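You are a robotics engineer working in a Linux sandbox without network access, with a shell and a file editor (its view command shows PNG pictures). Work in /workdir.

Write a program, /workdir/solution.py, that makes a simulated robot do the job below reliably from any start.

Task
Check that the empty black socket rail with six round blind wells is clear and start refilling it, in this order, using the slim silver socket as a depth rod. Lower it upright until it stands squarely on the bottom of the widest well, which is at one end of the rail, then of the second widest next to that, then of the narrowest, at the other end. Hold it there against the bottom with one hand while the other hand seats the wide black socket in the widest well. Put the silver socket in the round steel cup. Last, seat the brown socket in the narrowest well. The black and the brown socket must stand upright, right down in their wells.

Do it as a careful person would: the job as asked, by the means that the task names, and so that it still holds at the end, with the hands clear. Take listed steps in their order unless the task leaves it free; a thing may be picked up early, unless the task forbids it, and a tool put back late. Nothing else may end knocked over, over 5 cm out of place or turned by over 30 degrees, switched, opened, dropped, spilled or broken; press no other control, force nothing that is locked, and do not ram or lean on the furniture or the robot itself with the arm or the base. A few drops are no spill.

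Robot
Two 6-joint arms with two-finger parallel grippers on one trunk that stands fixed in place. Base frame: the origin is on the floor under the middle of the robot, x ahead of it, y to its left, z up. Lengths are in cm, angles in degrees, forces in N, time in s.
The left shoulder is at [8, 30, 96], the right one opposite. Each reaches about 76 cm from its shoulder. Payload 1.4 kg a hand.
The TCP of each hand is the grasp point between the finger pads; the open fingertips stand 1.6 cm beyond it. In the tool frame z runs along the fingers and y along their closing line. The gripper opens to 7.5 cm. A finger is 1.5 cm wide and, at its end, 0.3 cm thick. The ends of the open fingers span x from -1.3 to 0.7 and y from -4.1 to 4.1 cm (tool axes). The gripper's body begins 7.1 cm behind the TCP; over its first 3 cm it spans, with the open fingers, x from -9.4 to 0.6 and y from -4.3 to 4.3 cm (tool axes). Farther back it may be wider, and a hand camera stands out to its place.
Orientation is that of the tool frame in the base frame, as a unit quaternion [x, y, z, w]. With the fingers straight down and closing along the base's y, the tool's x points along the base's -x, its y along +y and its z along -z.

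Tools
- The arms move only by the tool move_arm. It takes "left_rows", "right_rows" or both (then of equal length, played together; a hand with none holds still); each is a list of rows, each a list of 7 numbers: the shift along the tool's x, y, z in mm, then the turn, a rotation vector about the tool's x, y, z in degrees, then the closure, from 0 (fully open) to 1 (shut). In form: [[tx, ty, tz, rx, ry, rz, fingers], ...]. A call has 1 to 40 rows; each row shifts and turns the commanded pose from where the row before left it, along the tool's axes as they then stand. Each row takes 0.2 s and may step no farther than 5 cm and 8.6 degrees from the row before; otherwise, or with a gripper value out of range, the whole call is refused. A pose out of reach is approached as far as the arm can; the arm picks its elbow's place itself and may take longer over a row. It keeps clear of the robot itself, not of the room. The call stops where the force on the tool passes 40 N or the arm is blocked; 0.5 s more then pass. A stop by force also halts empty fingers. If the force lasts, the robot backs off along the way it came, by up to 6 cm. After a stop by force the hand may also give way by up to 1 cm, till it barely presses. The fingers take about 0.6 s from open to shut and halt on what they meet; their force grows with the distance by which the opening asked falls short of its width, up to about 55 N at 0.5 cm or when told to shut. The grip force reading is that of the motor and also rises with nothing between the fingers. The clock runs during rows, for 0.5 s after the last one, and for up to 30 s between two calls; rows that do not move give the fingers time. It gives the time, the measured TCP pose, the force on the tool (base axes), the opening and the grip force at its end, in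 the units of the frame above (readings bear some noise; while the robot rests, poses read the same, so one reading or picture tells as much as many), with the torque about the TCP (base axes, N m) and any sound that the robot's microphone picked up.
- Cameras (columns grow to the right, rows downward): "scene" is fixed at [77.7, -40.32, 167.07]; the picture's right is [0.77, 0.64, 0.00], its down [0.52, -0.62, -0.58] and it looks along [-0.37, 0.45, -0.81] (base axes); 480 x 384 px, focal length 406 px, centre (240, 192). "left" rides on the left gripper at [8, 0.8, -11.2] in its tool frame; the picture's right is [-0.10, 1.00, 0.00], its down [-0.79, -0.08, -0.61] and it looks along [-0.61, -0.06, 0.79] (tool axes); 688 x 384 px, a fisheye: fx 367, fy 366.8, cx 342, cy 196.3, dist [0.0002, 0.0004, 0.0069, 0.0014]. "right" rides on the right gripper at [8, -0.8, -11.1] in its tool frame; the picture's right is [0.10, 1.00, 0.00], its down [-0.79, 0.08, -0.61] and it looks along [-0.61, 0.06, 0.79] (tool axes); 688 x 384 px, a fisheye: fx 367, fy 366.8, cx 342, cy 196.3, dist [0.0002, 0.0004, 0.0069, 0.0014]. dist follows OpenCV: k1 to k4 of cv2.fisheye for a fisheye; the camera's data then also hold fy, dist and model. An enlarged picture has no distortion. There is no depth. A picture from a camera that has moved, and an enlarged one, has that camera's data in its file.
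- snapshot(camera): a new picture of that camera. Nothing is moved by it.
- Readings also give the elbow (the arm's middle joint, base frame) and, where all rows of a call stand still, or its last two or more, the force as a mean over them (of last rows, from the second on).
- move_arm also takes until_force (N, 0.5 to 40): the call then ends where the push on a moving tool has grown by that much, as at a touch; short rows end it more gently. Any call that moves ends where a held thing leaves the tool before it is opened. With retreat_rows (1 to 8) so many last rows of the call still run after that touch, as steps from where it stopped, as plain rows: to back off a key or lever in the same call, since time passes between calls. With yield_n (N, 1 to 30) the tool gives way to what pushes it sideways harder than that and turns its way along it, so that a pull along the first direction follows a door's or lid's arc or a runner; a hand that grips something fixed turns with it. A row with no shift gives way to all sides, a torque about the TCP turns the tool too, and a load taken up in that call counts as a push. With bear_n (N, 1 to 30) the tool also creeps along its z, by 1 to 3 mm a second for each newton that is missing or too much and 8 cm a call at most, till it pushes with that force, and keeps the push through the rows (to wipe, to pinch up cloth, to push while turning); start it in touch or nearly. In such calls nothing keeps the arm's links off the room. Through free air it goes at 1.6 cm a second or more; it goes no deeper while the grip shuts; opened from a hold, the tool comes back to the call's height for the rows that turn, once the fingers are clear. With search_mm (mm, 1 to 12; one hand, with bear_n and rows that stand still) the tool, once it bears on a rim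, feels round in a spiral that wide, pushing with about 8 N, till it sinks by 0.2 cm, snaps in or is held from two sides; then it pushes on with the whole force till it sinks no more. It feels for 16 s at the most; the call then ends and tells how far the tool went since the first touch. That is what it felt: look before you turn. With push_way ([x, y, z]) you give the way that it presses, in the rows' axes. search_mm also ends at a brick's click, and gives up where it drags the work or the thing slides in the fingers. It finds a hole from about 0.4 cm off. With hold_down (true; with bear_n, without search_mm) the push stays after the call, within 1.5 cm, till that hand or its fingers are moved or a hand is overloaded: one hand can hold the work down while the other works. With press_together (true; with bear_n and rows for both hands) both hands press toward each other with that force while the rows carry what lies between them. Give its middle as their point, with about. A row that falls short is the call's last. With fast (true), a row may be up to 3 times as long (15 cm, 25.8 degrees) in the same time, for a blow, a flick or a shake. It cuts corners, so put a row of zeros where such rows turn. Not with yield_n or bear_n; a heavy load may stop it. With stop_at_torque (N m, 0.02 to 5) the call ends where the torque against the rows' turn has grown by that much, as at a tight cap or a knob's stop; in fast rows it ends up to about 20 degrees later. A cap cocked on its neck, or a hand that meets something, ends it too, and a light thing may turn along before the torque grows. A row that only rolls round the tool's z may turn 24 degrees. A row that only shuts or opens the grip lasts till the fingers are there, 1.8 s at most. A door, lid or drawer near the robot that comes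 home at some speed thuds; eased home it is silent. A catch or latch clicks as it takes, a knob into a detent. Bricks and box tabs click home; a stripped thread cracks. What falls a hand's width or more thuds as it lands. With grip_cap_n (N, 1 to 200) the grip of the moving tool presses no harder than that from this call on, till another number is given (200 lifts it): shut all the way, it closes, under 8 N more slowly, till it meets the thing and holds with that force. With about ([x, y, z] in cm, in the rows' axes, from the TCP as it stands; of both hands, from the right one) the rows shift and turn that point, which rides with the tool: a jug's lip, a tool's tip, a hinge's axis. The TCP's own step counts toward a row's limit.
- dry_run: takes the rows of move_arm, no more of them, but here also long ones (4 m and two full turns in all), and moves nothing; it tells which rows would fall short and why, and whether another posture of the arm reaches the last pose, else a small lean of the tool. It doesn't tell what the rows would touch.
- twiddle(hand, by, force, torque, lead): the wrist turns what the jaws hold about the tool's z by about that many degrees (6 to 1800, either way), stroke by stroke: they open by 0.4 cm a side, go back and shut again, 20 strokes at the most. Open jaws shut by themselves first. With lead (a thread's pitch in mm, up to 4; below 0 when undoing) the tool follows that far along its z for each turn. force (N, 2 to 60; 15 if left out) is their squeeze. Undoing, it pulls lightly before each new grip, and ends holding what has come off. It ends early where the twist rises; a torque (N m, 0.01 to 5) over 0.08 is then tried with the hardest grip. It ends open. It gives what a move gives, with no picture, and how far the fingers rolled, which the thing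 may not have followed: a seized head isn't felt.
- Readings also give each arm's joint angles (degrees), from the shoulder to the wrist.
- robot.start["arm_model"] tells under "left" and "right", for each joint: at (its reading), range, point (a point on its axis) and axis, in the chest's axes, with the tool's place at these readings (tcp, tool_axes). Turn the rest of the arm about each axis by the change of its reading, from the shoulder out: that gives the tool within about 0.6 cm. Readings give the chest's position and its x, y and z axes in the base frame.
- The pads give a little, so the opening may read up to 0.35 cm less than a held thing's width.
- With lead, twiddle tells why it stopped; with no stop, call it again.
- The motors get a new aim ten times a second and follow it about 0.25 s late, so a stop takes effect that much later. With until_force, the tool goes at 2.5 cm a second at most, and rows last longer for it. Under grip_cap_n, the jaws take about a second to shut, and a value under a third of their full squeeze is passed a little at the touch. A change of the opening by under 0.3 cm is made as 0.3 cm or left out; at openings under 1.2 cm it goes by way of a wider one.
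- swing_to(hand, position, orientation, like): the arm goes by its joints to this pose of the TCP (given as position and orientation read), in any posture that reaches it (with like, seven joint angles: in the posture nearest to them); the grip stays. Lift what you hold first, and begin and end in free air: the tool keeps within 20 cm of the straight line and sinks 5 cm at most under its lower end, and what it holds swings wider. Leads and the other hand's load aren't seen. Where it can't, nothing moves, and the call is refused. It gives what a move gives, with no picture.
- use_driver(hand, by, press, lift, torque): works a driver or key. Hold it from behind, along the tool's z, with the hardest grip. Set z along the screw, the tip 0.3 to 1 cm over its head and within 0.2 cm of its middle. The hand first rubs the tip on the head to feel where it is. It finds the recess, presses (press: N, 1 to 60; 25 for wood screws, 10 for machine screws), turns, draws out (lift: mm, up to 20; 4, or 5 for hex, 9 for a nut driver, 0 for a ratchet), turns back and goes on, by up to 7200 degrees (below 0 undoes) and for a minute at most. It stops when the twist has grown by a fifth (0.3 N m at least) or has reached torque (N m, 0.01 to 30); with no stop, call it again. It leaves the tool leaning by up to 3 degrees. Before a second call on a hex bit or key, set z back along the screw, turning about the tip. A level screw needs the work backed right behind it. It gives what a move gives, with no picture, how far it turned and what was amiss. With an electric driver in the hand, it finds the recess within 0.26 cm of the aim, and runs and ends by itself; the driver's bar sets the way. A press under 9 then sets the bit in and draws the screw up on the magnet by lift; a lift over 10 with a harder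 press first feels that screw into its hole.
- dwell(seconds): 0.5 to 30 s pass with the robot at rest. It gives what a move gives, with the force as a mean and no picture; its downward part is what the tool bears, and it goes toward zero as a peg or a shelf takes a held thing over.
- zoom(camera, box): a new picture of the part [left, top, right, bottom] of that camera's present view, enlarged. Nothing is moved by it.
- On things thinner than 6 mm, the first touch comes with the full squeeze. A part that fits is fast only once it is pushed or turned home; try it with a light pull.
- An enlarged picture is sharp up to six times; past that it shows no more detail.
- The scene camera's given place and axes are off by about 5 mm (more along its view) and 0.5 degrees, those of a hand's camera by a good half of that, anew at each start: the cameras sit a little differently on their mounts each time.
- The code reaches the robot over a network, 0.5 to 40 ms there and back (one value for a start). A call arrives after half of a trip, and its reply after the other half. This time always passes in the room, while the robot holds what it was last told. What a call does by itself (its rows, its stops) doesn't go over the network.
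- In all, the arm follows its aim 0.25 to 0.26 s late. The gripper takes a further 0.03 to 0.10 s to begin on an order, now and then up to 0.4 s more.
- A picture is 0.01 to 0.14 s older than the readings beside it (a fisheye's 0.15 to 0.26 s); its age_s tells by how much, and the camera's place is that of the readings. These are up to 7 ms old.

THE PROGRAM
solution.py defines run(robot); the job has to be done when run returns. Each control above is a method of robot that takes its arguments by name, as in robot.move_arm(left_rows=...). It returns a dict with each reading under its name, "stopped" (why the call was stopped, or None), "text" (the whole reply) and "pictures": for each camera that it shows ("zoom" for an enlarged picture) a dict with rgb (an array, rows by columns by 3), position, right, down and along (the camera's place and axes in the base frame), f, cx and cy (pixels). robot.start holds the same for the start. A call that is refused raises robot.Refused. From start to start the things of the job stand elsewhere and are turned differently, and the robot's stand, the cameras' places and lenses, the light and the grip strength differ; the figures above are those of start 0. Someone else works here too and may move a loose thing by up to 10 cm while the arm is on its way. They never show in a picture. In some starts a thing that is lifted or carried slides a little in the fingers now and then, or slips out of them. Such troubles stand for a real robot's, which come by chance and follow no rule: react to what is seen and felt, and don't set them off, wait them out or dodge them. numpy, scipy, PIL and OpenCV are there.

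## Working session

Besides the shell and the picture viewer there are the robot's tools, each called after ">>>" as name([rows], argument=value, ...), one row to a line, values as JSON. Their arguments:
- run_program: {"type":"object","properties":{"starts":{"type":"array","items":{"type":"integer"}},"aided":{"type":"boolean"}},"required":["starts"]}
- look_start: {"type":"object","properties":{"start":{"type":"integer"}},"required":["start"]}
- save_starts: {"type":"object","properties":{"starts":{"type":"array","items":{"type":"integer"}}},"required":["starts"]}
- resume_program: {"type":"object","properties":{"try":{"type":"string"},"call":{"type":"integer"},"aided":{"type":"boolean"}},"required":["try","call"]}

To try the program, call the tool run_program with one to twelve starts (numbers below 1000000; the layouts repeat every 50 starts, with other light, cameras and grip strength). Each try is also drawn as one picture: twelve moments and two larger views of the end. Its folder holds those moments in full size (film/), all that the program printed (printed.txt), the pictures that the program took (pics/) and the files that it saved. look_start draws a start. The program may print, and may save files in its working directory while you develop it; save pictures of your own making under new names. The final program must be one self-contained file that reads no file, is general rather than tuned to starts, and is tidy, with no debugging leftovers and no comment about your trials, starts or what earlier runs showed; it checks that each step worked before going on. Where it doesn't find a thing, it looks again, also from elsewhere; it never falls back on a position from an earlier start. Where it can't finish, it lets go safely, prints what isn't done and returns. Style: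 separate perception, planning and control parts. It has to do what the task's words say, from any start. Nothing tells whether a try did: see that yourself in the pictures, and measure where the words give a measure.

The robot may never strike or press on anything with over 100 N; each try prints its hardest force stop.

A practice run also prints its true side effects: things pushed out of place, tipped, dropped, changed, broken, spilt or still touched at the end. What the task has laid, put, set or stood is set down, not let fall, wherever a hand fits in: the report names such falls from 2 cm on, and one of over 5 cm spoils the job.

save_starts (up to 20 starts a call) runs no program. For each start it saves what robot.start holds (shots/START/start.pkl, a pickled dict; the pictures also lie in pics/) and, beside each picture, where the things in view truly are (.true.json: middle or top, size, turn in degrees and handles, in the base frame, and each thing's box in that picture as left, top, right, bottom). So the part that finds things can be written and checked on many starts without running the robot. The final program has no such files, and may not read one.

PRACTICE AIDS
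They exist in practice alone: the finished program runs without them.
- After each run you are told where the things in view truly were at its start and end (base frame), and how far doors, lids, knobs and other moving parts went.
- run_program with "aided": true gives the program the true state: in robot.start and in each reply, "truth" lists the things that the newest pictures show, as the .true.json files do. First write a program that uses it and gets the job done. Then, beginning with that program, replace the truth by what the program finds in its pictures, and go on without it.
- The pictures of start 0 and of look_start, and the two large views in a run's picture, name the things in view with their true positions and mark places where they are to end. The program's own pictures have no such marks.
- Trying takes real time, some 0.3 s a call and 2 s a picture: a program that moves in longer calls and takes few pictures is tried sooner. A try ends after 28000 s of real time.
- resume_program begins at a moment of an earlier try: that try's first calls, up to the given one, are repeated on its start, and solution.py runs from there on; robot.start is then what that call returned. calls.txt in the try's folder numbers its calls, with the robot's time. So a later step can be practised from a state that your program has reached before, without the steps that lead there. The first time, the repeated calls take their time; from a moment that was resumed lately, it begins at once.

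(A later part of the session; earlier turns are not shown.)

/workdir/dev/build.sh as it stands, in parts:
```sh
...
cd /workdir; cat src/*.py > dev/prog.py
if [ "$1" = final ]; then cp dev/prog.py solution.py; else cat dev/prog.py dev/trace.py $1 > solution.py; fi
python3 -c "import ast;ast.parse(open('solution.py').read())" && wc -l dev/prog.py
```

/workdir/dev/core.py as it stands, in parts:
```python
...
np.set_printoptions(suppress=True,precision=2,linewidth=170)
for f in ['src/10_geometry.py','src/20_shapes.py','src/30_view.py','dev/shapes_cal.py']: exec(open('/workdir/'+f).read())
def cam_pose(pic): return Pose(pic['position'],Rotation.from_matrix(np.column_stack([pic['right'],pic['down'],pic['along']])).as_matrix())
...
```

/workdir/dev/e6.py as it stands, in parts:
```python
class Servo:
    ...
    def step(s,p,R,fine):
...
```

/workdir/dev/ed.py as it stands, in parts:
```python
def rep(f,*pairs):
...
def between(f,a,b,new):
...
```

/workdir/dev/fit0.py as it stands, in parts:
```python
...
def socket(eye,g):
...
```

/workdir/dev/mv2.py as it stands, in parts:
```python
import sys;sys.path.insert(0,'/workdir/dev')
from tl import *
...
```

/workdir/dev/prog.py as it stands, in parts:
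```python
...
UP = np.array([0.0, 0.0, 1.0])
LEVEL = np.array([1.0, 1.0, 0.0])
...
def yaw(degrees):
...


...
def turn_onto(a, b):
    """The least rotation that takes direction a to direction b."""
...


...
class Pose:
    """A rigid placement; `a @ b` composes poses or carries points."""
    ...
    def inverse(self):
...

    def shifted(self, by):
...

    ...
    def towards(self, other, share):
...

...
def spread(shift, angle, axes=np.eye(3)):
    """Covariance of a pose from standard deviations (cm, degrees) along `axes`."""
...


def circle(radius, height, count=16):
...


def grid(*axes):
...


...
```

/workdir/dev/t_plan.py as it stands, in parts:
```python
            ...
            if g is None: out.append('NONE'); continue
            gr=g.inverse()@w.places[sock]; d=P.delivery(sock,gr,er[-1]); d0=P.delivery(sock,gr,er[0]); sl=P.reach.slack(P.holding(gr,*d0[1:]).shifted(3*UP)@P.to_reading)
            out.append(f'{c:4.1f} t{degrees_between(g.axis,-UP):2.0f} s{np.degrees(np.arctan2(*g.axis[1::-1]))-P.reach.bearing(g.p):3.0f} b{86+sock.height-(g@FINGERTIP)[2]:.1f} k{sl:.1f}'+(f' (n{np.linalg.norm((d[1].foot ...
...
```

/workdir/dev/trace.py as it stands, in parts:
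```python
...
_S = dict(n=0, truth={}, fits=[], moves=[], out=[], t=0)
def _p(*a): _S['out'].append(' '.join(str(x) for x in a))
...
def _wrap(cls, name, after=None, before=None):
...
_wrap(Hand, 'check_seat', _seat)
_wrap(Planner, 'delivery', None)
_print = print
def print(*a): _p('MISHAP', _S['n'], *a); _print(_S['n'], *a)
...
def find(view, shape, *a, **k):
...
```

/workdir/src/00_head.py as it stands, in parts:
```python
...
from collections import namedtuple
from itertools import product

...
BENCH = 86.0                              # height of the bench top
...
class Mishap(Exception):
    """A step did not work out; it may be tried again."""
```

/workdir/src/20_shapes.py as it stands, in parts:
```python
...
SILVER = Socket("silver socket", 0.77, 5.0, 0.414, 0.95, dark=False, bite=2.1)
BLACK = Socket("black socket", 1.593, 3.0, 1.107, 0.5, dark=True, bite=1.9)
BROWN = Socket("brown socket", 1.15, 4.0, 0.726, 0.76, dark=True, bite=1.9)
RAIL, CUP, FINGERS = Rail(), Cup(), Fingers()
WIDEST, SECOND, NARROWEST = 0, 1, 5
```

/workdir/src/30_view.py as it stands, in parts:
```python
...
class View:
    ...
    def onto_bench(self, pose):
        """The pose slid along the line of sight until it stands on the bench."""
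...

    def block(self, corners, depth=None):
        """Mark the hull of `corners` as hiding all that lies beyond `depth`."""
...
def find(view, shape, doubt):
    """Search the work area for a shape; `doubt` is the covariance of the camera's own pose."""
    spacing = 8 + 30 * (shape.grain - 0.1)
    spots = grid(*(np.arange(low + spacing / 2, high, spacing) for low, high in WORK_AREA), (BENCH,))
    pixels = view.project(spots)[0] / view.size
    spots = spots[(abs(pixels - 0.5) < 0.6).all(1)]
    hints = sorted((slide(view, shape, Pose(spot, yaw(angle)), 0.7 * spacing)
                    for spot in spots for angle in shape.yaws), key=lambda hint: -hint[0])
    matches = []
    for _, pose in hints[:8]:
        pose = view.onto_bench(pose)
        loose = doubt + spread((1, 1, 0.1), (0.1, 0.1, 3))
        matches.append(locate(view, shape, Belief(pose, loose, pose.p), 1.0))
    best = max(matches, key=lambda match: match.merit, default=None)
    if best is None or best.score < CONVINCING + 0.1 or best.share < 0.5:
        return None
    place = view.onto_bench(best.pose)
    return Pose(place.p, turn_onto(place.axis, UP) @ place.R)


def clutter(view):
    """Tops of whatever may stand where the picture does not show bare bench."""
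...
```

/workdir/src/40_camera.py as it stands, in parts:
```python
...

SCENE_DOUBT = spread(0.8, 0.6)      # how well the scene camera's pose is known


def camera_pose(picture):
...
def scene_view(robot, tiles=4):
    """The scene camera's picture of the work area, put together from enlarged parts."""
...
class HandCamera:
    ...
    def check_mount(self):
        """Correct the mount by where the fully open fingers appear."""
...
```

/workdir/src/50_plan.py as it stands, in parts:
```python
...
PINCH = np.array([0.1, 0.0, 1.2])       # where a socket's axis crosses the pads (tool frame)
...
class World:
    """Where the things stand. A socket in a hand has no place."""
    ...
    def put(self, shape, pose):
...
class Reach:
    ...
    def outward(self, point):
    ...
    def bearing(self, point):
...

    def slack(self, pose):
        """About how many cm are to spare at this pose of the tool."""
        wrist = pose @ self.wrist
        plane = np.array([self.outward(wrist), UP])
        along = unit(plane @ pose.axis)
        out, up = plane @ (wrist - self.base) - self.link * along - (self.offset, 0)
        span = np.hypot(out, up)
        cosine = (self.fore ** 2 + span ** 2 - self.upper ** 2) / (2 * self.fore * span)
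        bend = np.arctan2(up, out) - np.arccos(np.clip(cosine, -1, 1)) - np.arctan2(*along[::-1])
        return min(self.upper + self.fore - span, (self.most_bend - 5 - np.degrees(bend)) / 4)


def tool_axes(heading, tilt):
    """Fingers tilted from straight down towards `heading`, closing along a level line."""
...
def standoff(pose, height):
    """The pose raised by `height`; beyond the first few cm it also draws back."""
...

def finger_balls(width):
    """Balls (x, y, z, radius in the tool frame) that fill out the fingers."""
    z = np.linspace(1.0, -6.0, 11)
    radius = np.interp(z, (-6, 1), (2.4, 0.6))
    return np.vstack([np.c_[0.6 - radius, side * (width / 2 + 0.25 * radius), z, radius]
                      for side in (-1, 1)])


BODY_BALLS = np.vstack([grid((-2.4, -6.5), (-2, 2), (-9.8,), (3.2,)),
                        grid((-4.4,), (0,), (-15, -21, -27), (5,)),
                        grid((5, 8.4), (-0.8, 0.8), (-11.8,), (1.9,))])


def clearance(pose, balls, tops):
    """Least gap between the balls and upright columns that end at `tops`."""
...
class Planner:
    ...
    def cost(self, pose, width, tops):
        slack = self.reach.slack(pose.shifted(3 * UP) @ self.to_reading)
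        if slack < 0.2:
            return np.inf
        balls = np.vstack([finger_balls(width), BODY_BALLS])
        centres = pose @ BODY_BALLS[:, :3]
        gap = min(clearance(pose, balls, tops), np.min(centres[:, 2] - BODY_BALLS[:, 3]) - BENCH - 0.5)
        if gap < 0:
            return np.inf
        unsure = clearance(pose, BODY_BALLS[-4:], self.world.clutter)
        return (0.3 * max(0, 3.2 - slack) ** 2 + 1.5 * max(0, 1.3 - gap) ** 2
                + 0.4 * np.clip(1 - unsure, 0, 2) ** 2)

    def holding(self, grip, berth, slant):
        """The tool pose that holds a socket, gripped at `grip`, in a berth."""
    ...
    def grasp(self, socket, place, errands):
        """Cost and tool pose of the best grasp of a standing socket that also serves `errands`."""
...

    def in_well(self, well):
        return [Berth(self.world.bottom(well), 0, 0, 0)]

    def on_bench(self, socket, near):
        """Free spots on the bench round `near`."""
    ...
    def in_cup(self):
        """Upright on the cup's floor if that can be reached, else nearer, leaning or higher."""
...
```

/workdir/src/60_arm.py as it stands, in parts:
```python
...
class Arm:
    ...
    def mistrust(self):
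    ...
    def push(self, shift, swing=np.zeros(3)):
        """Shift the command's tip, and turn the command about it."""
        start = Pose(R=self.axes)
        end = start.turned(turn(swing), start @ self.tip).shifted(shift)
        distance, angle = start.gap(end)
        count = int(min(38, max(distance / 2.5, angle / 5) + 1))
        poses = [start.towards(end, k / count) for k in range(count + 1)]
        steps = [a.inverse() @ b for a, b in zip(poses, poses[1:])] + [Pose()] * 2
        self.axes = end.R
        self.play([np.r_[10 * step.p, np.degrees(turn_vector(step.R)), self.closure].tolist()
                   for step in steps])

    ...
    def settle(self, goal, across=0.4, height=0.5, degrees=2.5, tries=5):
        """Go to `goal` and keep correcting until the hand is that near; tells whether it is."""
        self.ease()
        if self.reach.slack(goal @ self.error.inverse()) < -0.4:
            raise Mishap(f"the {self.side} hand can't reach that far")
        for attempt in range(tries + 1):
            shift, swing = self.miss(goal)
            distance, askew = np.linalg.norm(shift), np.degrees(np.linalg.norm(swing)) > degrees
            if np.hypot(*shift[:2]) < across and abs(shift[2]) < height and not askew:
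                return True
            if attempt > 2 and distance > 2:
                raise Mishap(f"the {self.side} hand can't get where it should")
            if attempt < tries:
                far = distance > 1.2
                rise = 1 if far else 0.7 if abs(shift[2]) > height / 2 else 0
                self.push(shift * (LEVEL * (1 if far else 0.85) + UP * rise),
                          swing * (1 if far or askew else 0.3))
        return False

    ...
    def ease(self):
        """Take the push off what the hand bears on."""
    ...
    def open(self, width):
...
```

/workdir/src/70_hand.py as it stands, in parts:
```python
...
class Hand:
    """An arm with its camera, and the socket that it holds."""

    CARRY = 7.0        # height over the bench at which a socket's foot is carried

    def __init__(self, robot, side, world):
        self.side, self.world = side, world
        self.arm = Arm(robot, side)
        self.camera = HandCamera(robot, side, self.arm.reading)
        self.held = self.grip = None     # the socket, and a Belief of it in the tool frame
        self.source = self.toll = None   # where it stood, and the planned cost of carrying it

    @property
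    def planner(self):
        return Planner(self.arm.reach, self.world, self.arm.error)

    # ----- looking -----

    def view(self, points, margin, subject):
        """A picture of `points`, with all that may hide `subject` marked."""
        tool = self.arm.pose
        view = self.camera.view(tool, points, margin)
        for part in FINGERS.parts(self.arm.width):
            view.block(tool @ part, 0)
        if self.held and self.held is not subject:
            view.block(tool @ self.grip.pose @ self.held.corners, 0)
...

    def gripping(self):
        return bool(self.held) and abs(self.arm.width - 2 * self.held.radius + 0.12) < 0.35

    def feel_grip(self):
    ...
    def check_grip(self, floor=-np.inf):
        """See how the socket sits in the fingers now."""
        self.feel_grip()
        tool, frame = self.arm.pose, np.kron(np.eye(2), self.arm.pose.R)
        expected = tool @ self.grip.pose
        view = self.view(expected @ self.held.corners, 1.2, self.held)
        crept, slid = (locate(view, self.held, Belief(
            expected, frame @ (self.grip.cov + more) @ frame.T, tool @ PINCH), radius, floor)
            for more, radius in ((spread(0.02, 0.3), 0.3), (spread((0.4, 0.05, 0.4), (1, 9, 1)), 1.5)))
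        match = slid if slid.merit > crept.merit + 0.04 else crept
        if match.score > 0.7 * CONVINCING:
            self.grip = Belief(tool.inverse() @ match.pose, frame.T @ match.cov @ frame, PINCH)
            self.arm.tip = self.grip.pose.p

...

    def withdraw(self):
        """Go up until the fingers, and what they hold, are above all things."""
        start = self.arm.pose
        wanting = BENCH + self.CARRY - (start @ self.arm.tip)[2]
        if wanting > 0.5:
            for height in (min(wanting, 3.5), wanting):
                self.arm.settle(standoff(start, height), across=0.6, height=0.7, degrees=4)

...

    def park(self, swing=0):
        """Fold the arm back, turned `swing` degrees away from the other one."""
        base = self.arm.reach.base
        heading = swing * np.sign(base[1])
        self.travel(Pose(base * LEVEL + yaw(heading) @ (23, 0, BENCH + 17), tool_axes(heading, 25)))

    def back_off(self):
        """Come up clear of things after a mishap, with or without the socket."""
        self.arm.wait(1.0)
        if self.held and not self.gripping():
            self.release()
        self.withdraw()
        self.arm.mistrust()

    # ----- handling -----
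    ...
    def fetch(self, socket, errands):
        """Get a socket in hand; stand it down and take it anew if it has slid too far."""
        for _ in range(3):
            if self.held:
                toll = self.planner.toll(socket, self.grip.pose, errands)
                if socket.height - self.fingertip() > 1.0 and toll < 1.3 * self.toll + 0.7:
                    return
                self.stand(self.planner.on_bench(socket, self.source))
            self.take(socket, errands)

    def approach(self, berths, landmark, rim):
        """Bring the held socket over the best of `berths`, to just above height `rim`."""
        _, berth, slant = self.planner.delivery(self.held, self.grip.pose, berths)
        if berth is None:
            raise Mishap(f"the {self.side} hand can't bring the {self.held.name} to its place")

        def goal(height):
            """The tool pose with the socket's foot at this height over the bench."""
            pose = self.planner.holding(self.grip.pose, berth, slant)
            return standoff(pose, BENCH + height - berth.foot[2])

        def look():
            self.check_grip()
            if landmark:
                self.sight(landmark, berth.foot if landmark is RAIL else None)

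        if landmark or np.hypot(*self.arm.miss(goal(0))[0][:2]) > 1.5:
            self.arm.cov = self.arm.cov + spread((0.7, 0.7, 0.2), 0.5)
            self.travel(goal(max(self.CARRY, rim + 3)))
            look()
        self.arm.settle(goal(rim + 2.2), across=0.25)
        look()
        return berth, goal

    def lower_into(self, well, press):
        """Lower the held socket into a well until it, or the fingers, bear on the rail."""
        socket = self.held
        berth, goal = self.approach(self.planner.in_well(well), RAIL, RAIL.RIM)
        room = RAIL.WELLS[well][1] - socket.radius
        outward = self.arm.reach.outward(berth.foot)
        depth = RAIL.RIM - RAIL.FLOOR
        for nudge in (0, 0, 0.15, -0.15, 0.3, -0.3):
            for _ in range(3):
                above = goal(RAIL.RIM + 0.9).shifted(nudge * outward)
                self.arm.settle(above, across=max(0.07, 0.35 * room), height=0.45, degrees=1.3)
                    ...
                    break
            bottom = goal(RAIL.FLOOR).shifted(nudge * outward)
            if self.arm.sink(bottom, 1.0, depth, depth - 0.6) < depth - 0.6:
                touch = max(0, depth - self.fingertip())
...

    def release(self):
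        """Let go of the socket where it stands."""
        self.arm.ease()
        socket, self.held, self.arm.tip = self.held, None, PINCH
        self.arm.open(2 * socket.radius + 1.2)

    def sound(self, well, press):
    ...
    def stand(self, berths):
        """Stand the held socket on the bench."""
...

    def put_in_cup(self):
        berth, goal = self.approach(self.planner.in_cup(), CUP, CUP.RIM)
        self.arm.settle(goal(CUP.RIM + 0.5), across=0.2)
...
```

```bash
cd /workdir && cp -r src /tmp/src_016 && cat dev/ed.py && python3 - <<'E'
import sys; sys.path.insert(0,'dev'); from ed import *
rep('src/30_view.py',
('''    """Search the work area for a shape; `doubt` is the covariance of the camera's own pose."""
    spacing = 8 + 30 * (shape.grain - 0.1)
''','''    """Search the work area for a shape; `doubt` is the covariance of the camera's own pose."""
    height = view.pose.p[2] - BENCH
    spacing = (5 + 30 * shape.grain) * np.clip(height / 70, 0.4, 1)
'''),
('''    place = view.onto_bench(best.pose)
    return Pose(place.p, turn_onto(place.axis, UP) @ place.R)
''','''    place = view.onto_bench(best.pose) if height > 50 else best.pose    # near by, size tells distance
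    return Pose(place.p * LEVEL + BENCH * UP, turn_onto(place.axis, UP) @ place.R)
'''))
rep('src/40_camera.py',
('''SCENE_DOUBT = spread(0.8, 0.6)      # how well the scene camera's pose is known
''','''SCENE_DOUBT = spread(0.8, 0.6)      # how well the scene camera's pose is known
HAND_DOUBT = spread(1.8, 3.0)       # and that of a hand's camera, before it has seen anything
'''))
rep('src/50_plan.py',
('''    def slack(self, pose):
        """About how many cm are to spare at this pose of the tool."""
''','''    def slack(self, pose):
        """About how many cm are to spare at this pose: in the arm's length, in the wrist's bend."""
'''),
('''        return min(self.upper + self.fore - span, (self.most_bend - 5 - np.degrees(bend)) / 4)
''','''        return self.upper + self.fore - span, (self.most_bend - 5 - np.degrees(bend)) / 4

    def pull_in(self, pose, spare):
        """The shift towards the shoulder that leaves the arm `spare` cm of its length."""
        return -max(0, spare - self.slack(pose)[0]) * self.outward(pose.p)
'''),
('''        slack = self.reach.slack(pose.shifted(3 * UP) @ self.to_reading)
''','''        slack = min(self.reach.slack(pose.shifted(3 * UP) @ self.to_reading))
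'''),
('''def finger_balls(width):
    """Balls (x, y, z, radius in the tool frame) that fill out the fingers."""
    z = np.linspace(1.0, -6.0, 11)
    radius = np.interp(z, (-6, 1), (2.4, 0.6))
    return np.vstack([np.c_[0.6 - radius, side * (width / 2 + 0.25 * radius), z, radius]
                      for side in (-1, 1)])


BODY_BALLS = np.vstack([grid((-2.4, -6.5), (-2, 2), (-9.8,), (3.2,)),
                        grid((-4.4,), (0,), (-15, -21, -27), (5,)),
                        grid((5, 8.4), (-0.8, 0.8), (-11.8,), (1.9,))])
''','''# Balls (x, y, z and radius, in the tool frame) that fill out a hand
CAMERA_BALLS = grid((5, 8.4), (-0.8, 0.8), (-11.8,), (1.9,))
BODY_BALLS = np.vstack([grid((-2.4, -6.5), (-2, 2), (-9.8,), (3.2,)),
                        grid((-4.4,), (0,), (-15, -21, -27), (5,)), CAMERA_BALLS])


def hand_balls(width):
    z = np.linspace(1.0, -6.0, 11)
    radius = np.interp(z, (-6, 1), (2.4, 0.6))
    return np.vstack([np.c_[0.6 - radius, side * (width / 2 + 0.25 * radius), z, radius]
                      for side in (-1, 1)] + [BODY_BALLS])
'''),
('''        balls = np.vstack([finger_balls(width), BODY_BALLS])
        centres = pose @ BODY_BALLS[:, :3]
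        gap = min(clearance(pose, balls, tops), np.min(centres[:, 2] - BODY_BALLS[:, 3]) - BENCH - 0.5)
''','''        lowest = np.min((pose @ BODY_BALLS[:, :3])[:, 2] - BODY_BALLS[:, 3])
        gap = min(clearance(pose, hand_balls(width), tops), lowest - BENCH - 0.5)
'''),
('clearance(pose, BODY_BALLS[-4:], self.world.clutter)','clearance(pose, CAMERA_BALLS, self.world.clutter)'),
('''    def in_well(self, well):
''','''    def headway(self, socket, grip, start, goal):
        """The height over the bench at which a socket's foot passes over all that is on its way."""
        balls = np.vstack([np.r_[grip @ (socket.radius * UP), socket.radius], hand_balls(2 * socket.radius)])
        tops, height = self.world.tops(without=(socket,)), RAIL.RIM
        for share in np.linspace(0, 1, 20):
            pose = start.towards(goal, share)
            centres, foot = pose @ balls[:, :3], pose @ grip.p
            near = np.linalg.norm((centres[:, None] - tops) * LEVEL, axis=2) < balls[:, 3:] + 1.8
            wanted = tops[:, 2] - BENCH - (centres[:, 2:] - balls[:, 3:] - foot[2])
            unknown = self.world.clutter[np.linalg.norm((self.world.clutter - foot) * LEVEL, axis=1) < 1.5]
            height = np.max(np.r_[height, wanted[near], unknown[:, 2] - BENCH])
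        return height + 1.3

    def lookout(self, spot, slant):
        """A pose from which the camera has the bench round `spot` in view, if there is room for it."""
        heading = self.reach.bearing(spot) + slant
        pose = Pose(spot * LEVEL + yaw(heading) @ (-10, 0, BENCH + 15), tool_axes(heading, 22))
        pose = pose.shifted(self.reach.pull_in(pose, 4))
        return pose if self.cost(pose, FINGERS.OPEN, self.world.busy) < 2 else None

    def in_well(self, well):
'''))
rep('src/60_arm.py',
('''        count = int(min(38, max(distance / 2.5, angle / 5) + 1))
''','''        stride = 1.4 if self.closure == 1 else 2.5      # gently with something in hand
        count = int(min(38, max(distance, angle / 2) / stride + 1))
'''),
('''        if self.reach.slack(goal @ self.error.inverse()) < -0.4:
            raise Mishap(f"the {self.side} hand can't reach that far")
''','''        goal = goal.shifted(self.reach.pull_in(goal @ self.error.inverse(), 0))
'''))
rep('src/70_hand.py',
('''    CARRY = 7.0        # height over the bench at which a socket's foot is carried
''','''    ABOVE_ALL = 7.0    # height over the bench at which the empty fingers travel
'''),
('''    def gripping(self):
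''','''    def survey(self, spot, slant, subject):
        """Go and take a picture of the bench round `spot`; None if the hand has no room there."""
        pose = self.planner.lookout(spot, slant)
        if pose is None:
            return None
        self.travel(pose)
        self.arm.open(FINGERS.OPEN)
        return self.view(spot + circle(11, 1), 3, subject)

    def gripping(self):
'''))
between('src/70_hand.py','    def withdraw(self):','    def park(self','''    def withdraw(self, height=ABOVE_ALL):
        """Go up until the fingers, or the foot of what they hold, are so high over the bench."""
        start = self.arm.pose
        wanting = BENCH + height - (start @ self.arm.tip)[2]
        if wanting > 0.4:
            for rise in (min(wanting, 3.5), wanting):
                self.arm.settle(standoff(start, rise), across=0.6, height=0.5, degrees=4)

    def headway(self, goal):
        """How high to travel to `goal`; a socket is carried no higher than it must be."""
        if not self.held:
            return self.ABOVE_ALL
        return min(self.ABOVE_ALL, self.planner.headway(self.held, self.grip.pose, self.arm.pose, goal))

    def travel(self, goal):
        height = self.headway(goal)
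        self.withdraw(height)
        wanting = BENCH + height - (goal @ self.arm.tip)[2]
        self.arm.settle(goal.shifted(max(0, wanting) * UP), across=1.0, height=1.0, degrees=5)

''')
rep('src/70_hand.py',
('''        if self.held and not self.gripping():
            self.release()
        self.withdraw()
        self.arm.mistrust()
''','''        if self.held and not self.gripping():
            self.release()
        self.withdraw(self.headway(self.arm.pose))
        self.arm.mistrust()
'''),
('''            self.travel(goal(max(self.CARRY, rim + 3)))
''','''            self.travel(goal(rim + 2.2))
'''),
('''                    break
            bottom = goal''','''                    break
            if np.hypot(*shift[:2]) > room + 0.5:
                raise Mishap(f"the {self.side} hand can't bring the {socket.name} over the well")
            bottom = goal'''),
('''        self.arm.ease()
        socket, self.held, self.arm.tip = self.held, None, PINCH
''','''        self.arm.ease()
        self.world.put(self.held, Pose(self.arm.pose @ self.arm.tip * LEVEL + BENCH * UP))
        socket, self.held, self.arm.tip = self.held, None, PINCH
'''),
('''        self.feel_grip()
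        self.arm.ease()
        self.world.put(socket, Pose(self.arm.pose @ self.arm.tip * LEVEL + BENCH * UP))
        self.release()
''','''        self.feel_grip()
        self.release()
'''),
('''    def put_in_cup(self):
''','''    def set_aside(self):
        self.stand(self.planner.on_bench(self.held, self.source))

    def put_in_cup(self):
'''),
('''                self.stand(self.planner.on_bench(socket, self.source))
''','''                self.set_aside()
'''),
('''        self.feel_grip()
        self.release()
        self.withdraw()
''','''        self.feel_grip()
        off = self.arm.pose @ self.arm.tip - berth.foot
        if np.hypot(*off[:2]) > 1.2 or off[2] > 1.2:
            raise Mishap("the silver socket does not get down into the cup")
        self.release()
        self.withdraw()
'''))
E
cat > src/80_job.py <<'E'
# ======================================================================
# The job
# ======================================================================

class Job:
    """The steps of the job, each tried again after a mishap and a new look round."""

    TRIES = 5

    def __init__(self, robot):
        self.robot, self.world = robot, World()
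        self.hands = [Hand(robot, side, self.world) for side in ("left", "right")]
        self.filler, self.holder = self.hands
        self.loose = [RAIL, CUP, BLACK, BROWN, SILVER]      # things that have to be kept track of

    # ----- looking round -----

    def lookouts(self, hand, shape):
        """Pictures by a hand's camera: of where a thing was last, then of the hand's side of the bench."""
        side = hand.arm.reach.base[1]
        spots = [((x, share * side, BENCH), 0) for x, share in ((46, 0.5), (62, 0.5), (52, 0), (66, -0.2))]
        if shape in self.world.places:
            spots = [(self.world.places[shape].p, slant) for slant in (0, 30, -30)] + spots
        for spot, slant in spots:
            view = hand.survey(np.array(spot), slant, shape)
            if view:
                yield view, HAND_DOUBT, [shape]

    def viewpoints(self, hands, missing):
        """Ever new pictures for as long as things are `missing`, and what to look for in each."""
        yield scene_view(self.robot), SCENE_DOUBT, self.loose
        for hand in hands:
            if hand.held:
                hand.set_aside()
            for shape in list(missing):
                yield from takewhile(lambda _: shape in missing, self.lookouts(hand, shape))
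            hand.park()
        for swing in (0, 50):
            for hand in hands:
                hand.park(swing)
            yield scene_view(self.robot), SCENE_DOUBT, self.loose

    def look_round(self, hands, needed):
        """Find the loose things anew; keep looking until those `needed` have been seen."""
        held = [hand.held for hand in self.hands]
        missing = [shape for shape in needed if shape not in held]
        for view, doubt, shapes in self.viewpoints(hands, missing):
            for shape in shapes:
                place = None if shape in held else find(view, shape, doubt)
                if place:
                    self.world.put(shape, place)
                    missing[:] = [other for other in missing if other is not shape]
            if not missing:
                return view
        raise Mishap("not to be seen: " + ", ".join(shape.name for shape in missing))

    # ----- steps -----

    def prepare(self):
        for hand in self.hands:
            hand.park()
            hand.camera.check_mount()
        view = self.look_round(self.hands, self.loose)
        for shape, place in self.world.places.items():
            view.block(place @ shape.corners, 0)
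        self.world.clutter = clutter(view)
        if self.world.bottom(WIDEST)[1] < self.world.bottom(NARROWEST)[1]:
            self.holder, self.filler = self.hands

    def sound(self, well):
        planner = self.filler.planner
        self.filler.fetch(SILVER, [planner.in_well(WIDEST), planner.in_well(SECOND)])
        self.filler.sound(well, 0.7)

    def holder_errands(self):
        return [self.holder.planner.in_well(NARROWEST), self.holder.planner.in_cup()]

    def hand_over(self):
        """Stand the silver socket where the other hand can take it."""
        if self.filler.held:
            berths = self.filler.planner.on_bench(SILVER, self.filler.source * (1, 0.5, 1))[:6]
            self.filler.stand([berth._replace(cost=berth.cost + min(20, self.holder.planner.grasp(
                SILVER, Pose(berth.foot), self.holder_errands())[0])) for berth in berths])
        self.filler.park()

    def hold(self):
        self.holder.fetch(SILVER, self.holder_errands())
        self.holder.sound(NARROWEST, 1.7)

    def seat(self, hand, socket, well):
        hand.fetch(socket, [hand.planner.in_well(well)])
        hand.seat(well)
        self.loose.remove(socket)

    def put_away(self):
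        self.holder.fetch(SILVER, [self.holder.planner.in_cup()])
        self.holder.put_in_cup()
        self.loose.remove(SILVER)

    def attempt(self, hand, needed, step, *arguments):
        for left in reversed(range(self.TRIES)):
            try:
                if left < self.TRIES - 1:
                    hand.back_off()
                    self.look_round([hand], needed)
                return step(*arguments)
            except Mishap as mishap:
                print(mishap)
                if not left:
                    raise

    def work(self):
        for hand in self.hands:
            hand.arm.rise(8)
        self.prepare()
        filler, holder = self.filler, self.holder
        self.attempt(filler, [SILVER, RAIL], self.sound, WIDEST)
        self.attempt(filler, [SILVER, RAIL], self.sound, SECOND)
        self.attempt(filler, [SILVER], self.hand_over)
        self.attempt(holder, [SILVER, RAIL], self.hold)
        self.world.busy = holder.tops()
        self.attempt(filler, [BLACK], self.seat, filler, BLACK, WIDEST)
        self.world.busy = np.empty((0, 3))
        filler.park()
        self.attempt(holder, [SILVER, CUP], self.put_away)
        self.attempt(holder, [BROWN, RAIL], self.seat, holder, BROWN, NARROWEST)
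        holder.park()


def run(robot):
    Job(robot).work()
E
python3 - <<'E'
import sys; sys.path.insert(0,'/workdir/dev'); from ed import *
rep('src/00_head.py',('from itertools import product','from itertools import product, takewhile'))
rep('src/70_hand.py',('''    # ----- looking -----
''','''    def tops(self):
        """The room that the hand takes up, for the other one to keep out of."""
        centres = self.arm.pose @ BODY_BALLS[:, :3]
        return np.vstack([centre + circle(radius, radius, 8) for centre, radius in zip(centres, BODY_BALLS[:, 3])])

    # ----- looking -----
'''))
rep('dev/t_plan.py',("sl=P.reach.slack(P.holding(gr,*d0[1:]).shifted(3*UP)@P.to_reading)","sl=min(P.reach.slack(P.holding(gr,*d0[1:]).shifted(3*UP)@P.to_reading))"))
rep('dev/trace.py',("_wrap(Planner, 'delivery', None)","""_wrap(Hand, 'headway', lambda h, pre, r, g: _p(f'  {_S["n"]:3d} headway {h.side[0]} {r:.1f}') if h.held and r != 'EXC' else 0)"""))
E
dev/build.sh && python3 dev/t_plan.py "(12,)"
```

```text
def rep(f,*pairs):
    f='/workdir/'+f; s=open(f).read()
    for a,b in pairs:
        assert s.count(a)==1,(f,a,s.count(a)); s=s.replace(a,b)
    open(f,'w').write(s)
def between(f,a,b,new):
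    f='/workdir/'+f; s=open(f).read(); i=s.index(a); j=s.index(b,i); open(f,'w').write(s[:i]+new+s[j:])
1290 dev/prog.py
12 -5  0.5 t42 s -0 b2.1 k3.6 |  0.5 t42 s  0 b2.1 k3.3 (n0.0 l0 d0) |  0.5 t39 s  0 b1.9 k2.9 |  0.5 t42 s  0 b1.9 k3.6 0.3s
12  0  0.4 t36 s -0 b2.1 k3.0 |  0.4 t39 s  0 b2.1 k4.0 (n0.0 l0 d0) |  0.4 t36 s -0 b1.9 k3.7 |  0.4 t36 s  0 b1.9 k3.0 0.3s
12  5  0.3 t33 s  0 b2.1 k3.8 |  0.3 t33 s -0 b2.1 k3.5 (n0.0 l0 d0) |  0.2 t30 s  0 b1.9 k3.2 |  0.3 t33 s -0 b1.9 k3.8 0.3s
```

>>> run_program(starts=[12,13,3,6,8,14], aided=true)

```text
start 12: the program ran to its end; ended at 306 s after 297 calls; force stops 0; side effects: none; picture: runs/017_start12/film.png
truly, at the start (base frame, cm): deep socket middle [40.6, 5.9, 88.5], turned 15.0 degrees; 21 mm well of the 14 to 21 mm rail top [62.0, 16.9, 86.4], turned -120.0 degrees; 19 mm well of the 14 to 21 mm rail top [60.2, 13.8, 86.4], turned -120.0 degrees; 14 mm well of the 14 to 21 mm rail top [53.8, 2.7, 86.4], turned -120.0 degrees; impact socket middle [40.2, 17.6, 87.5], turned -78.0 degrees; steel parts cup middle [63.3, -23.0, 88.5], turned 92.0 degrees; wrench socket middle [51.2, -18.0, 88.0], turned 108.0 degrees; angle iron middle [39.5, -26.3, 87.5], turned -90.0 degrees; box of staples middle [41.5, 46.0, 87.7], turned -80.0 degrees; tape measure middle [53.9, -36.8, 89.5], turned -50.0 degrees; socket rail middle [58.0, 10.0, 87.1], turned -120.0 degrees; wire wheel middle [53.0, 54.5, 98.5], turned to 0.0 degrees (shut 0.0, open 360.0); wire wheel eye shield middle [43.4, 54.5, 107.3], turned to -0.0 degrees (shut 0.0, open 70.0); bench grinder cord middle [80.1, 46.2, 90.0]
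truly, at the end (base frame, cm): deep socket middle [63.4, -22.7, 88.8], turned -30.0 degrees; 21 mm well of the 14 to 21 mm rail top [62.1, 17.0, 86.4], turned -120.0 degrees; 19 mm well of the 14 to 21 mm rail top [60.3, 13.8, 86.4], turned -120.0 degrees; 14 mm well of the 14 to 21 mm rail top [53.9, 2.7, 86.4], turned -120.0 degrees; impact socket middle [62.0, 17.0, 87.9], turned -71.0 degrees; steel parts cup middle [63.3, -23.0, 88.5], turned 92.0 degrees; wrench socket middle [54.1, 2.7, 88.4], turned 129.0 degrees; angle iron middle [39.5, -26.3, 87.5], turned -90.0 degrees; box of staples middle [41.5, 46.0, 87.7], turned -80.0 degrees; wire wheel eye shield middle [43.4, 54.5, 107.3], turned to -0.0 degrees (shut 0.0, open 70.0); tape measure middle [53.9, -36.8, 89.5], turned -50.0 degrees; wire wheel middle [53.0, 54.5, 98.5], turned to 0.0 degrees (shut 0.0, open 360.0); socket rail middle [58.1, 10.0, 87.1], turned -120.0 degrees
truly, parts that move: wire wheel turns from 0 (shut) to 360 (open) degrees: 0 at the start, 0 to 0 on the way, 0 at the end; wire wheel eye shield turns from 0 (shut) to 70 (open) degrees: -0 at the start, -0 to -0 on the way, -0 at the end

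start 13: the program ran to its end; ended at 357 s after 333 calls; force stops 0; side effects: none; picture: runs/017_start13/film.png
truly, at the start (base frame, cm): deep socket middle [37.8, -9.9, 88.5], turned 110.0 degrees; 21 mm well of the 14 to 21 mm rail top [62.0, 1.9, 86.4], turned -120.0 degrees; 19 mm well of the 14 to 21 mm rail top [60.2, -1.2, 86.4], turned -120.0 degrees; 14 mm well of the 14 to 21 mm rail top [53.8, -12.3, 86.4], turned -120.0 degrees; impact socket middle [38.1, 14.8, 87.5], turned 126.0 degrees; steel parts cup middle [67.5, -22.0, 88.5], turned -7.0 degrees; wrench socket middle [41.4, -15.0, 88.0], turned -77.0 degrees; box of staples middle [41.5, 31.0, 87.7], turned -80.0 degrees; angle iron middle [39.5, -41.3, 87.5], turned -90.0 degrees; wire wheel eye shield middle [43.4, 39.5, 107.3], turned to -0.0 degrees (shut 0.0, open 70.0); grinder switch middle [46.1, 51.0, 89.6], turned to -0.0 degrees (shut 0.0, open 50.0); wire wheel middle [53.0, 39.5, 98.5], turned to 0.0 degrees (shut 0.0, open 360.0); tape measure middle [53.9, -51.8, 89.5], turned -50.0 degrees; socket rail middle [58.0, -5.0, 87.1], turned -120.0 degrees; grinding wheel middle [53.0, 62.5, 98.5], turned to 0.0 degrees (shut 0.0, open 360.0)
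truly, at the end (base frame, cm): deep socket middle [67.3, -22.4, 88.8], turned 94.0 degrees; 21 mm well of the 14 to 21 mm rail top [59.6, 2.1, 86.4], turned -114.0 degrees; 19 mm well of the 14 to 21 mm rail top [58.1, -1.2, 86.4], turned -114.0 degrees; 14 mm well of the 14 to 21 mm rail top [52.9, -13.0, 86.4], turned -114.0 degrees; impact socket middle [61.8, 5.3, 87.5], turned 120.0 degrees; steel parts cup middle [67.5, -22.0, 88.5], turned -7.0 degrees; wrench socket middle [52.9, -12.9, 88.4], turned -77.0 degrees; wire wheel eye shield middle [43.4, 39.5, 107.3], turned to -0.0 degrees (shut 0.0, open 70.0); box of staples middle [41.5, 31.0, 87.7], turned -80.0 degrees; angle iron middle [39.5, -41.3, 87.5], turned -90.0 degrees; wire wheel middle [53.0, 39.5, 98.5], turned to 0.0 degrees (shut 0.0, open 360.0); grinder switch middle [46.1, 51.0, 89.6], turned to -0.0 degrees (shut 0.0, open 50.0); grinding wheel eye shield middle [43.4, 62.5, 107.3], turned to -0.0 degrees (shut 0.0, open 70.0); tape measure middle [53.9, -51.8, 89.5], turned -50.0 degrees; grinding wheel middle [53.0, 62.5, 98.5], turned to 0.0 degrees (shut 0.0, open 360.0); socket rail middle [56.3, -5.2, 87.1], turned -114.0 degrees
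truly, parts that move: wire wheel eye shield turns from 0 (shut) to 70 (open) degrees: -0 at the start, -0 to -0 on the way, -0 at the end; grinder switch turns from 0 (shut) to 50 (open) degrees: -0 at the start, -0 to -0 on the way, -0 at the end; wire wheel turns from 0 (shut) to 360 (open) degrees: 0 at the start, 0 to 0 on the way, 0 at the end; grinding wheel turns from 0 (shut) to 360 (open) degrees: 0 at the start, 0 to 0 on the way, 0 at the end; grinding wheel eye shield turns from 0 (shut) to 70 (open) degrees: -0 at the start, -0 to -0 on the way, -0 at the end
29 the silver socket is not where it was

start 3: the program ran to its end; ended at 258 s after 263 calls; force stops 0; side effects: rail i s8 is still touched; chest rail s21 is still touched; picture: runs/017_start3/film.png
truly, at the start (base frame, cm): deep socket middle [41.9, -1.5, 88.5], turned 161.0 degrees; 21 mm well of the 14 to 21 mm rail top [62.0, 1.9, 86.4], turned -120.0 degrees; 19 mm well of the 14 to 21 mm rail top [60.2, -1.2, 86.4], turned -120.0 degrees; 14 mm well of the 14 to 21 mm rail top [53.8, -12.3, 86.4], turned -120.0 degrees; impact socket middle [39.1, 3.1, 87.5], turned -121.0 degrees; steel parts cup middle [54.6, -34.6, 88.5], turned 76.0 degrees; wrench socket middle [55.4, -22.2, 88.0], turned -141.0 degrees; box of staples middle [41.5, 31.0, 87.7], turned -80.0 degrees; angle iron middle [39.5, -41.3, 87.5], turned -90.0 degrees; grinder switch middle [46.1, 51.0, 89.6], turned to -0.0 degrees (shut 0.0, open 50.0); wire wheel middle [53.0, 39.5, 98.5], turned to 0.0 degrees (shut 0.0, open 360.0); tape measure middle [53.9, -51.8, 89.5], turned -50.0 degrees; socket rail middle [58.0, -5.0, 87.1], turned -120.0 degrees; grinding wheel middle [53.0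, 62.5, 98.5], turned to 0.0 degrees (shut 0.0, open 360.0)
truly, at the end (base frame, cm): deep socket middle [53.1, -13.1, 88.9], turned 155.0 degrees; 21 mm well of the 14 to 21 mm rail top [58.6, 2.5, 86.4], turned -110.0 degrees; 19 mm well of the 14 to 21 mm rail top [57.3, -0.9, 86.4], turned -110.0 degrees; 14 mm well of the 14 to 21 mm rail top [52.9, -12.9, 86.4], turned -110.0 degrees; impact socket middle [61.3, 1.7, 91.6], turned -134.0 degrees; steel parts cup middle [54.6, -34.6, 88.5], turned 76.0 degrees; wrench socket middle [55.4, -22.2, 88.0], turned -141.0 degrees; socket rail middle [55.8, -5.0, 87.1], turned -110.0 degrees; angle iron middle [39.5, -41.3, 87.5], turned -90.0 degrees; box of staples middle [41.5, 31.0, 87.7], turned -80.0 degrees; bench grinder cord middle [80.1, 31.2, 90.0]; wire wheel middle [53.0, 39.5, 98.5], turned to 0.0 degrees (shut 0.0, open 360.0); tape measure middle [53.9, -51.8, 89.5], turned -50.0 degrees; ratchet strap middle [81.4, -41.9, 89.5], turned -60.0 degrees; wire wheel eye shield middle [43.4, 39.5, 107.3], turned to -0.0 degrees (shut 0.0, open 70.0)
truly, parts that move: grinder switch turns from 0 (shut) to 50 (open) degrees: -0 at the start, -0 to -0 on the way, -0 at the end; wire wheel turns from 0 (shut) to 360 (open) degrees: 0 at the start, 0 to 0 on the way, 0 at the end; grinding wheel turns from 0 (shut) to 360 (open) degrees: 0 at the start, 0 to 0 on the way, 0 at the end; wire wheel eye shield turns from 0 (shut) to 70 (open) degrees: -0 at the start, -0 to -0 on the way, -0 at the end
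206 the socket rail is not where it was
221 the socket rail is not where it was
235 the socket rail is not where it was
249 the socket rail is not where it was
263 the socket rail is not where it was
263 ^^^^^^^^^^^^^^^^^^^^^^^^^^^^^^^^^^^^^
  File "solution.py", line 1329, in f
    try: r = g(self, *a, **k); return r
             ~^^^^^^^^^^^^^^^
  File "solution.py", line 919, in sight
    raise Mishap(f"the {shape.name} is not where it was")
<run_path>.Mishap: the socket rail is not where it was

start 6: the program ran to its end; ended at 3 s after 3 calls; force stops 0; side effects: none; picture: runs/017_start6/film.png
truly, at the start (base frame, cm): deep socket middle [38.1, -5.8, 88.5], turned 86.0 degrees; 21 mm well of the 14 to 21 mm rail top [57.0, 6.9, 86.4], turned -120.0 degrees; 19 mm well of the 14 to 21 mm rail top [55.2, 3.8, 86.4], turned -120.0 degrees; 14 mm well of the 14 to 21 mm rail top [48.8, -7.3, 86.4], turned -120.0 degrees; impact socket middle [38.8, 21.6, 87.5], turned 58.0 degrees; steel parts cup middle [58.5, -26.4, 88.5], turned 26.0 degrees; wrench socket middle [41.6, -16.0, 88.0], turned 5.0 degrees; angle iron middle [34.5, -36.3, 87.5], turned -90.0 degrees; box of staples middle [36.5, 36.0, 87.7], turned -80.0 degrees; wire wheel middle [48.0, 44.5, 98.5], turned to 0.0 degrees (shut 0.0, open 360.0); tape measure middle [48.9, -46.8, 89.5], turned -50.0 degrees; bench grinder cord middle [75.1, 36.2, 90.0]; socket rail middle [53.0, 0.0, 87.1], turned -120.0 degrees; ratchet strap middle [76.4, -36.9, 89.5], turned -60.0 degrees; grinding wheel middle [48.0, 67.5, 98.5], turned to 0.0 degrees (shut 0.0, open 360.0); grinding wheel eye shield middle [38.4, 67.5, 107.3], turned to -0.0 degrees (shut 0.0, open 70.0)
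truly, at the end (base frame, cm): deep socket middle [38.1, -5.8, 88.5], turned 86.0 degrees; 21 mm well of the 14 to 21 mm rail top [57.0, 6.9, 86.4], turned -120.0 degrees; 19 mm well of the 14 to 21 mm rail top [55.2, 3.8, 86.4], turned -120.0 degrees; 14 mm well of the 14 to 21 mm rail top [48.8, -7.3, 86.4], turned -120.0 degrees; impact socket middle [38.8, 21.6, 87.5], turned 58.0 degrees; steel parts cup middle [58.5, -26.4, 88.5], turned 26.0 degrees; wrench socket middle [41.6, -16.0, 88.0], turned 5.0 degrees; angle iron middle [34.5, -36.3, 87.5], turned -90.0 degrees; box of staples middle [36.5, 36.0, 87.7], turned -80.0 degrees; wire wheel middle [48.0, 44.5, 98.5], turned to 0.0 degrees (shut 0.0, open 360.0); tape measure middle [48.9, -46.8, 89.5], turned -50.0 degrees; wire wheel eye shield middle [38.4, 44.5, 107.3], turned to -0.0 degrees (shut 0.0, open 70.0); bench grinder cord middle [75.1, 36.2, 90.0]; socket rail middle [53.0, 0.0, 87.1], turned -120.0 degrees; ratchet strap middle [76.4, -36.9, 89.5], turned -60.0 degrees; grinding wheel eye shield middle [38.4, 67.5, 107.3], turned to -0.0 degrees (shut 0.0, open 70.0)
truly, parts that move: wire wheel turns from 0 (shut) to 360 (open) degrees: 0 at the start, 0 to 0 on the way, 0 at the end; grinding wheel turns from 0 (shut) to 360 (open) degrees: 0 at the start, 0 to 0 on the way, 0 at the end; grinding wheel eye shield turns from 0 (shut) to 70 (open) degrees: -0 at the start, -0 to -0 on the way, -0 at the end; wire wheel eye shield turns from 0 (shut) to 70 (open) degrees: -0 at the start, -0 to -0 on the way, -0 at the end
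3 ^^^^^^^^^^^^^^^^^^^^^^
  File "solution.py", line 1329, in f
    try: r = g(self, *a, **k); return r
             ~^^^^^^^^^^^^^^^
  File "solution.py", line 823, in settle
    raise Mishap(f"the {self.side} hand can't get where it should")
<run_path>.Mishap: the left hand can't get where it should

start 8: the program ran to its end; ended at 426 s after 392 calls; force stops 0; side effects: none; picture: runs/017_start8/film.png
truly, at the start (base frame, cm): deep socket middle [46.2, -1.1, 88.5], turned 115.0 degrees; 21 mm well of the 14 to 21 mm rail top [67.0, 6.9, 86.4], turned -120.0 degrees; 19 mm well of the 14 to 21 mm rail top [65.2, 3.8, 86.4], turned -120.0 degrees; 14 mm well of the 14 to 21 mm rail top [58.8, -7.3, 86.4], turned -120.0 degrees; impact socket middle [55.4, 15.8, 87.5], turned 115.0 degrees; steel parts cup middle [78.0, -21.4, 88.5], turned 70.0 degrees; wrench socket middle [51.9, -27.3, 88.0], turned -74.0 degrees; angle iron middle [44.5, -36.3, 87.5], turned -90.0 degrees; box of staples middle [46.8, 35.9, 87.7], turned -79.0 degrees; wire wheel eye shield middle [48.4, 44.5, 107.3], turned to -0.0 degrees (shut 0.0, open 70.0); wire wheel middle [58.0, 44.5, 98.5], turned to 0.0 degrees (shut 0.0, open 360.0); tape measure middle [58.9, -46.8, 89.5], turned -50.0 degrees; grinder switch middle [51.1, 56.0, 89.6], turned to -0.0 degrees (shut 0.0, open 50.0); socket rail middle [63.0, 0.0, 87.1], turned -120.0 degrees
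truly, at the end (base frame, cm): deep socket middle [75.8, -21.9, 88.8], turned 121.0 degrees; 21 mm well of the 14 to 21 mm rail top [64.5, 6.6, 86.4], turned -115.0 degrees; 19 mm well of the 14 to 21 mm rail top [63.0, 3.3, 86.4], turned -115.0 degrees; 14 mm well of the 14 to 21 mm rail top [57.6, -8.4, 86.4], turned -115.0 degrees; impact socket middle [64.6, 6.5, 87.9], turned 106.0 degrees; steel parts cup middle [78.0, -21.4, 88.5], turned 70.0 degrees; wrench socket middle [57.6, -8.3, 88.4], turned -54.0 degrees; angle iron middle [44.5, -36.3, 87.5], turned -90.0 degrees; wire wheel eye shield middle [48.4, 44.5, 107.3], turned to -0.0 degrees (shut 0.0, open 70.0); box of staples middle [46.8, 35.9, 87.7], turned -79.0 degrees; wire wheel middle [58.0, 44.5, 98.5], turned to 0.0 degrees (shut 0.0, open 360.0); tape measure middle [58.9, -46.8, 89.5], turned -50.0 degrees; grinder switch middle [51.1, 56.0, 89.6], turned to -0.0 degrees (shut 0.0, open 50.0)
truly, parts that move: wire wheel eye shield turns from 0 (shut) to 70 (open) degrees: -0 at the start, -0 to -0 on the way, -0 at the end; wire wheel turns from 0 (shut) to 360 (open) degrees: 0 at the start, 0 to 0 on the way, 0 at the end; grinder switch turns from 0 (shut) to 50 (open) degrees: -0 at the start, -0 to -0 on the way, -0 at the end
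142 the right arm stopped: stopped in row 4 (right hand): the held thing left the tool; the commanded pose is now the measured one

start 14: the program ran to its end; ended at 323 s after 309 calls; force stops 0; side effects: none; picture: runs/017_start14/film.png
truly, at the start (base frame, cm): deep socket middle [50.3, -1.1, 88.5], turned -146.0 degrees; 21 mm well of the 14 to 21 mm rail top [67.0, 6.9, 86.4], turned -120.0 degrees; 19 mm well of the 14 to 21 mm rail top [65.2, 3.8, 86.4], turned -120.0 degrees; 14 mm well of the 14 to 21 mm rail top [58.8, -7.3, 86.4], turned -120.0 degrees; impact socket middle [64.1, 15.4, 87.5], turned 28.0 degrees; steel parts cup middle [58.2, -32.4, 88.5], turned -40.0 degrees; wrench socket middle [63.4, -18.7, 88.0], turned -61.0 degrees; angle iron middle [44.5, -36.3, 87.5], turned -90.0 degrees; box of staples middle [46.5, 36.0, 87.7], turned -80.0 degrees; tape measure middle [58.9, -46.8, 89.5], turned -50.0 degrees; wire wheel middle [58.0, 44.5, 98.5], turned to 0.0 degrees (shut 0.0, open 360.0); grinder switch middle [51.1, 56.0, 89.6], turned to -0.0 degrees (shut 0.0, open 50.0); socket rail middle [63.0, 0.0, 87.1], turned -120.0 degrees; grinding wheel middle [58.0, 67.5, 98.5], turned to 0.0 degrees (shut 0.0, open 360.0)
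truly, at the end (base frame, cm): deep socket middle [58.3, -32.3, 88.8], turned 177.0 degrees; 21 mm well of the 14 to 21 mm rail top [67.4, 6.8, 86.4], turned -121.0 degrees; 19 mm well of the 14 to 21 mm rail top [65.5, 3.7, 86.4], turned -121.0 degrees; 14 mm well of the 14 to 21 mm rail top [58.9, -7.3, 86.4], turned -121.0 degrees; impact socket middle [67.6, 6.8, 87.9], turned 20.0 degrees; steel parts cup middle [58.2, -32.4, 88.5], turned -40.0 degrees; wrench socket middle [59.0, -7.4, 88.4], turned -49.0 degrees; angle iron middle [44.5, -36.3, 87.5], turned -90.0 degrees; box of staples middle [46.5, 36.0, 87.7], turned -80.0 degrees; wire wheel middle [58.0, 44.5, 98.5], turned to 0.0 degrees (shut 0.0, open 360.0); grinder switch middle [51.1, 56.0, 89.6], turned to -0.0 degrees (shut 0.0, open 50.0); tape measure middle [58.9, -46.8, 89.5], turned -50.0 degrees
truly, parts that move: wire wheel turns from 0 (shut) to 360 (open) degrees: 0 at the start, 0 to 0 on the way, 0 at the end; grinder switch turns from 0 (shut) to 50 (open) degrees: -0 at the start, -0 to -0 on the way, -0 at the end; grinding wheel turns from 0 (shut) to 360 (open) degrees: 0 at the start, 0 to 0 on the way, 0 at the end
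```

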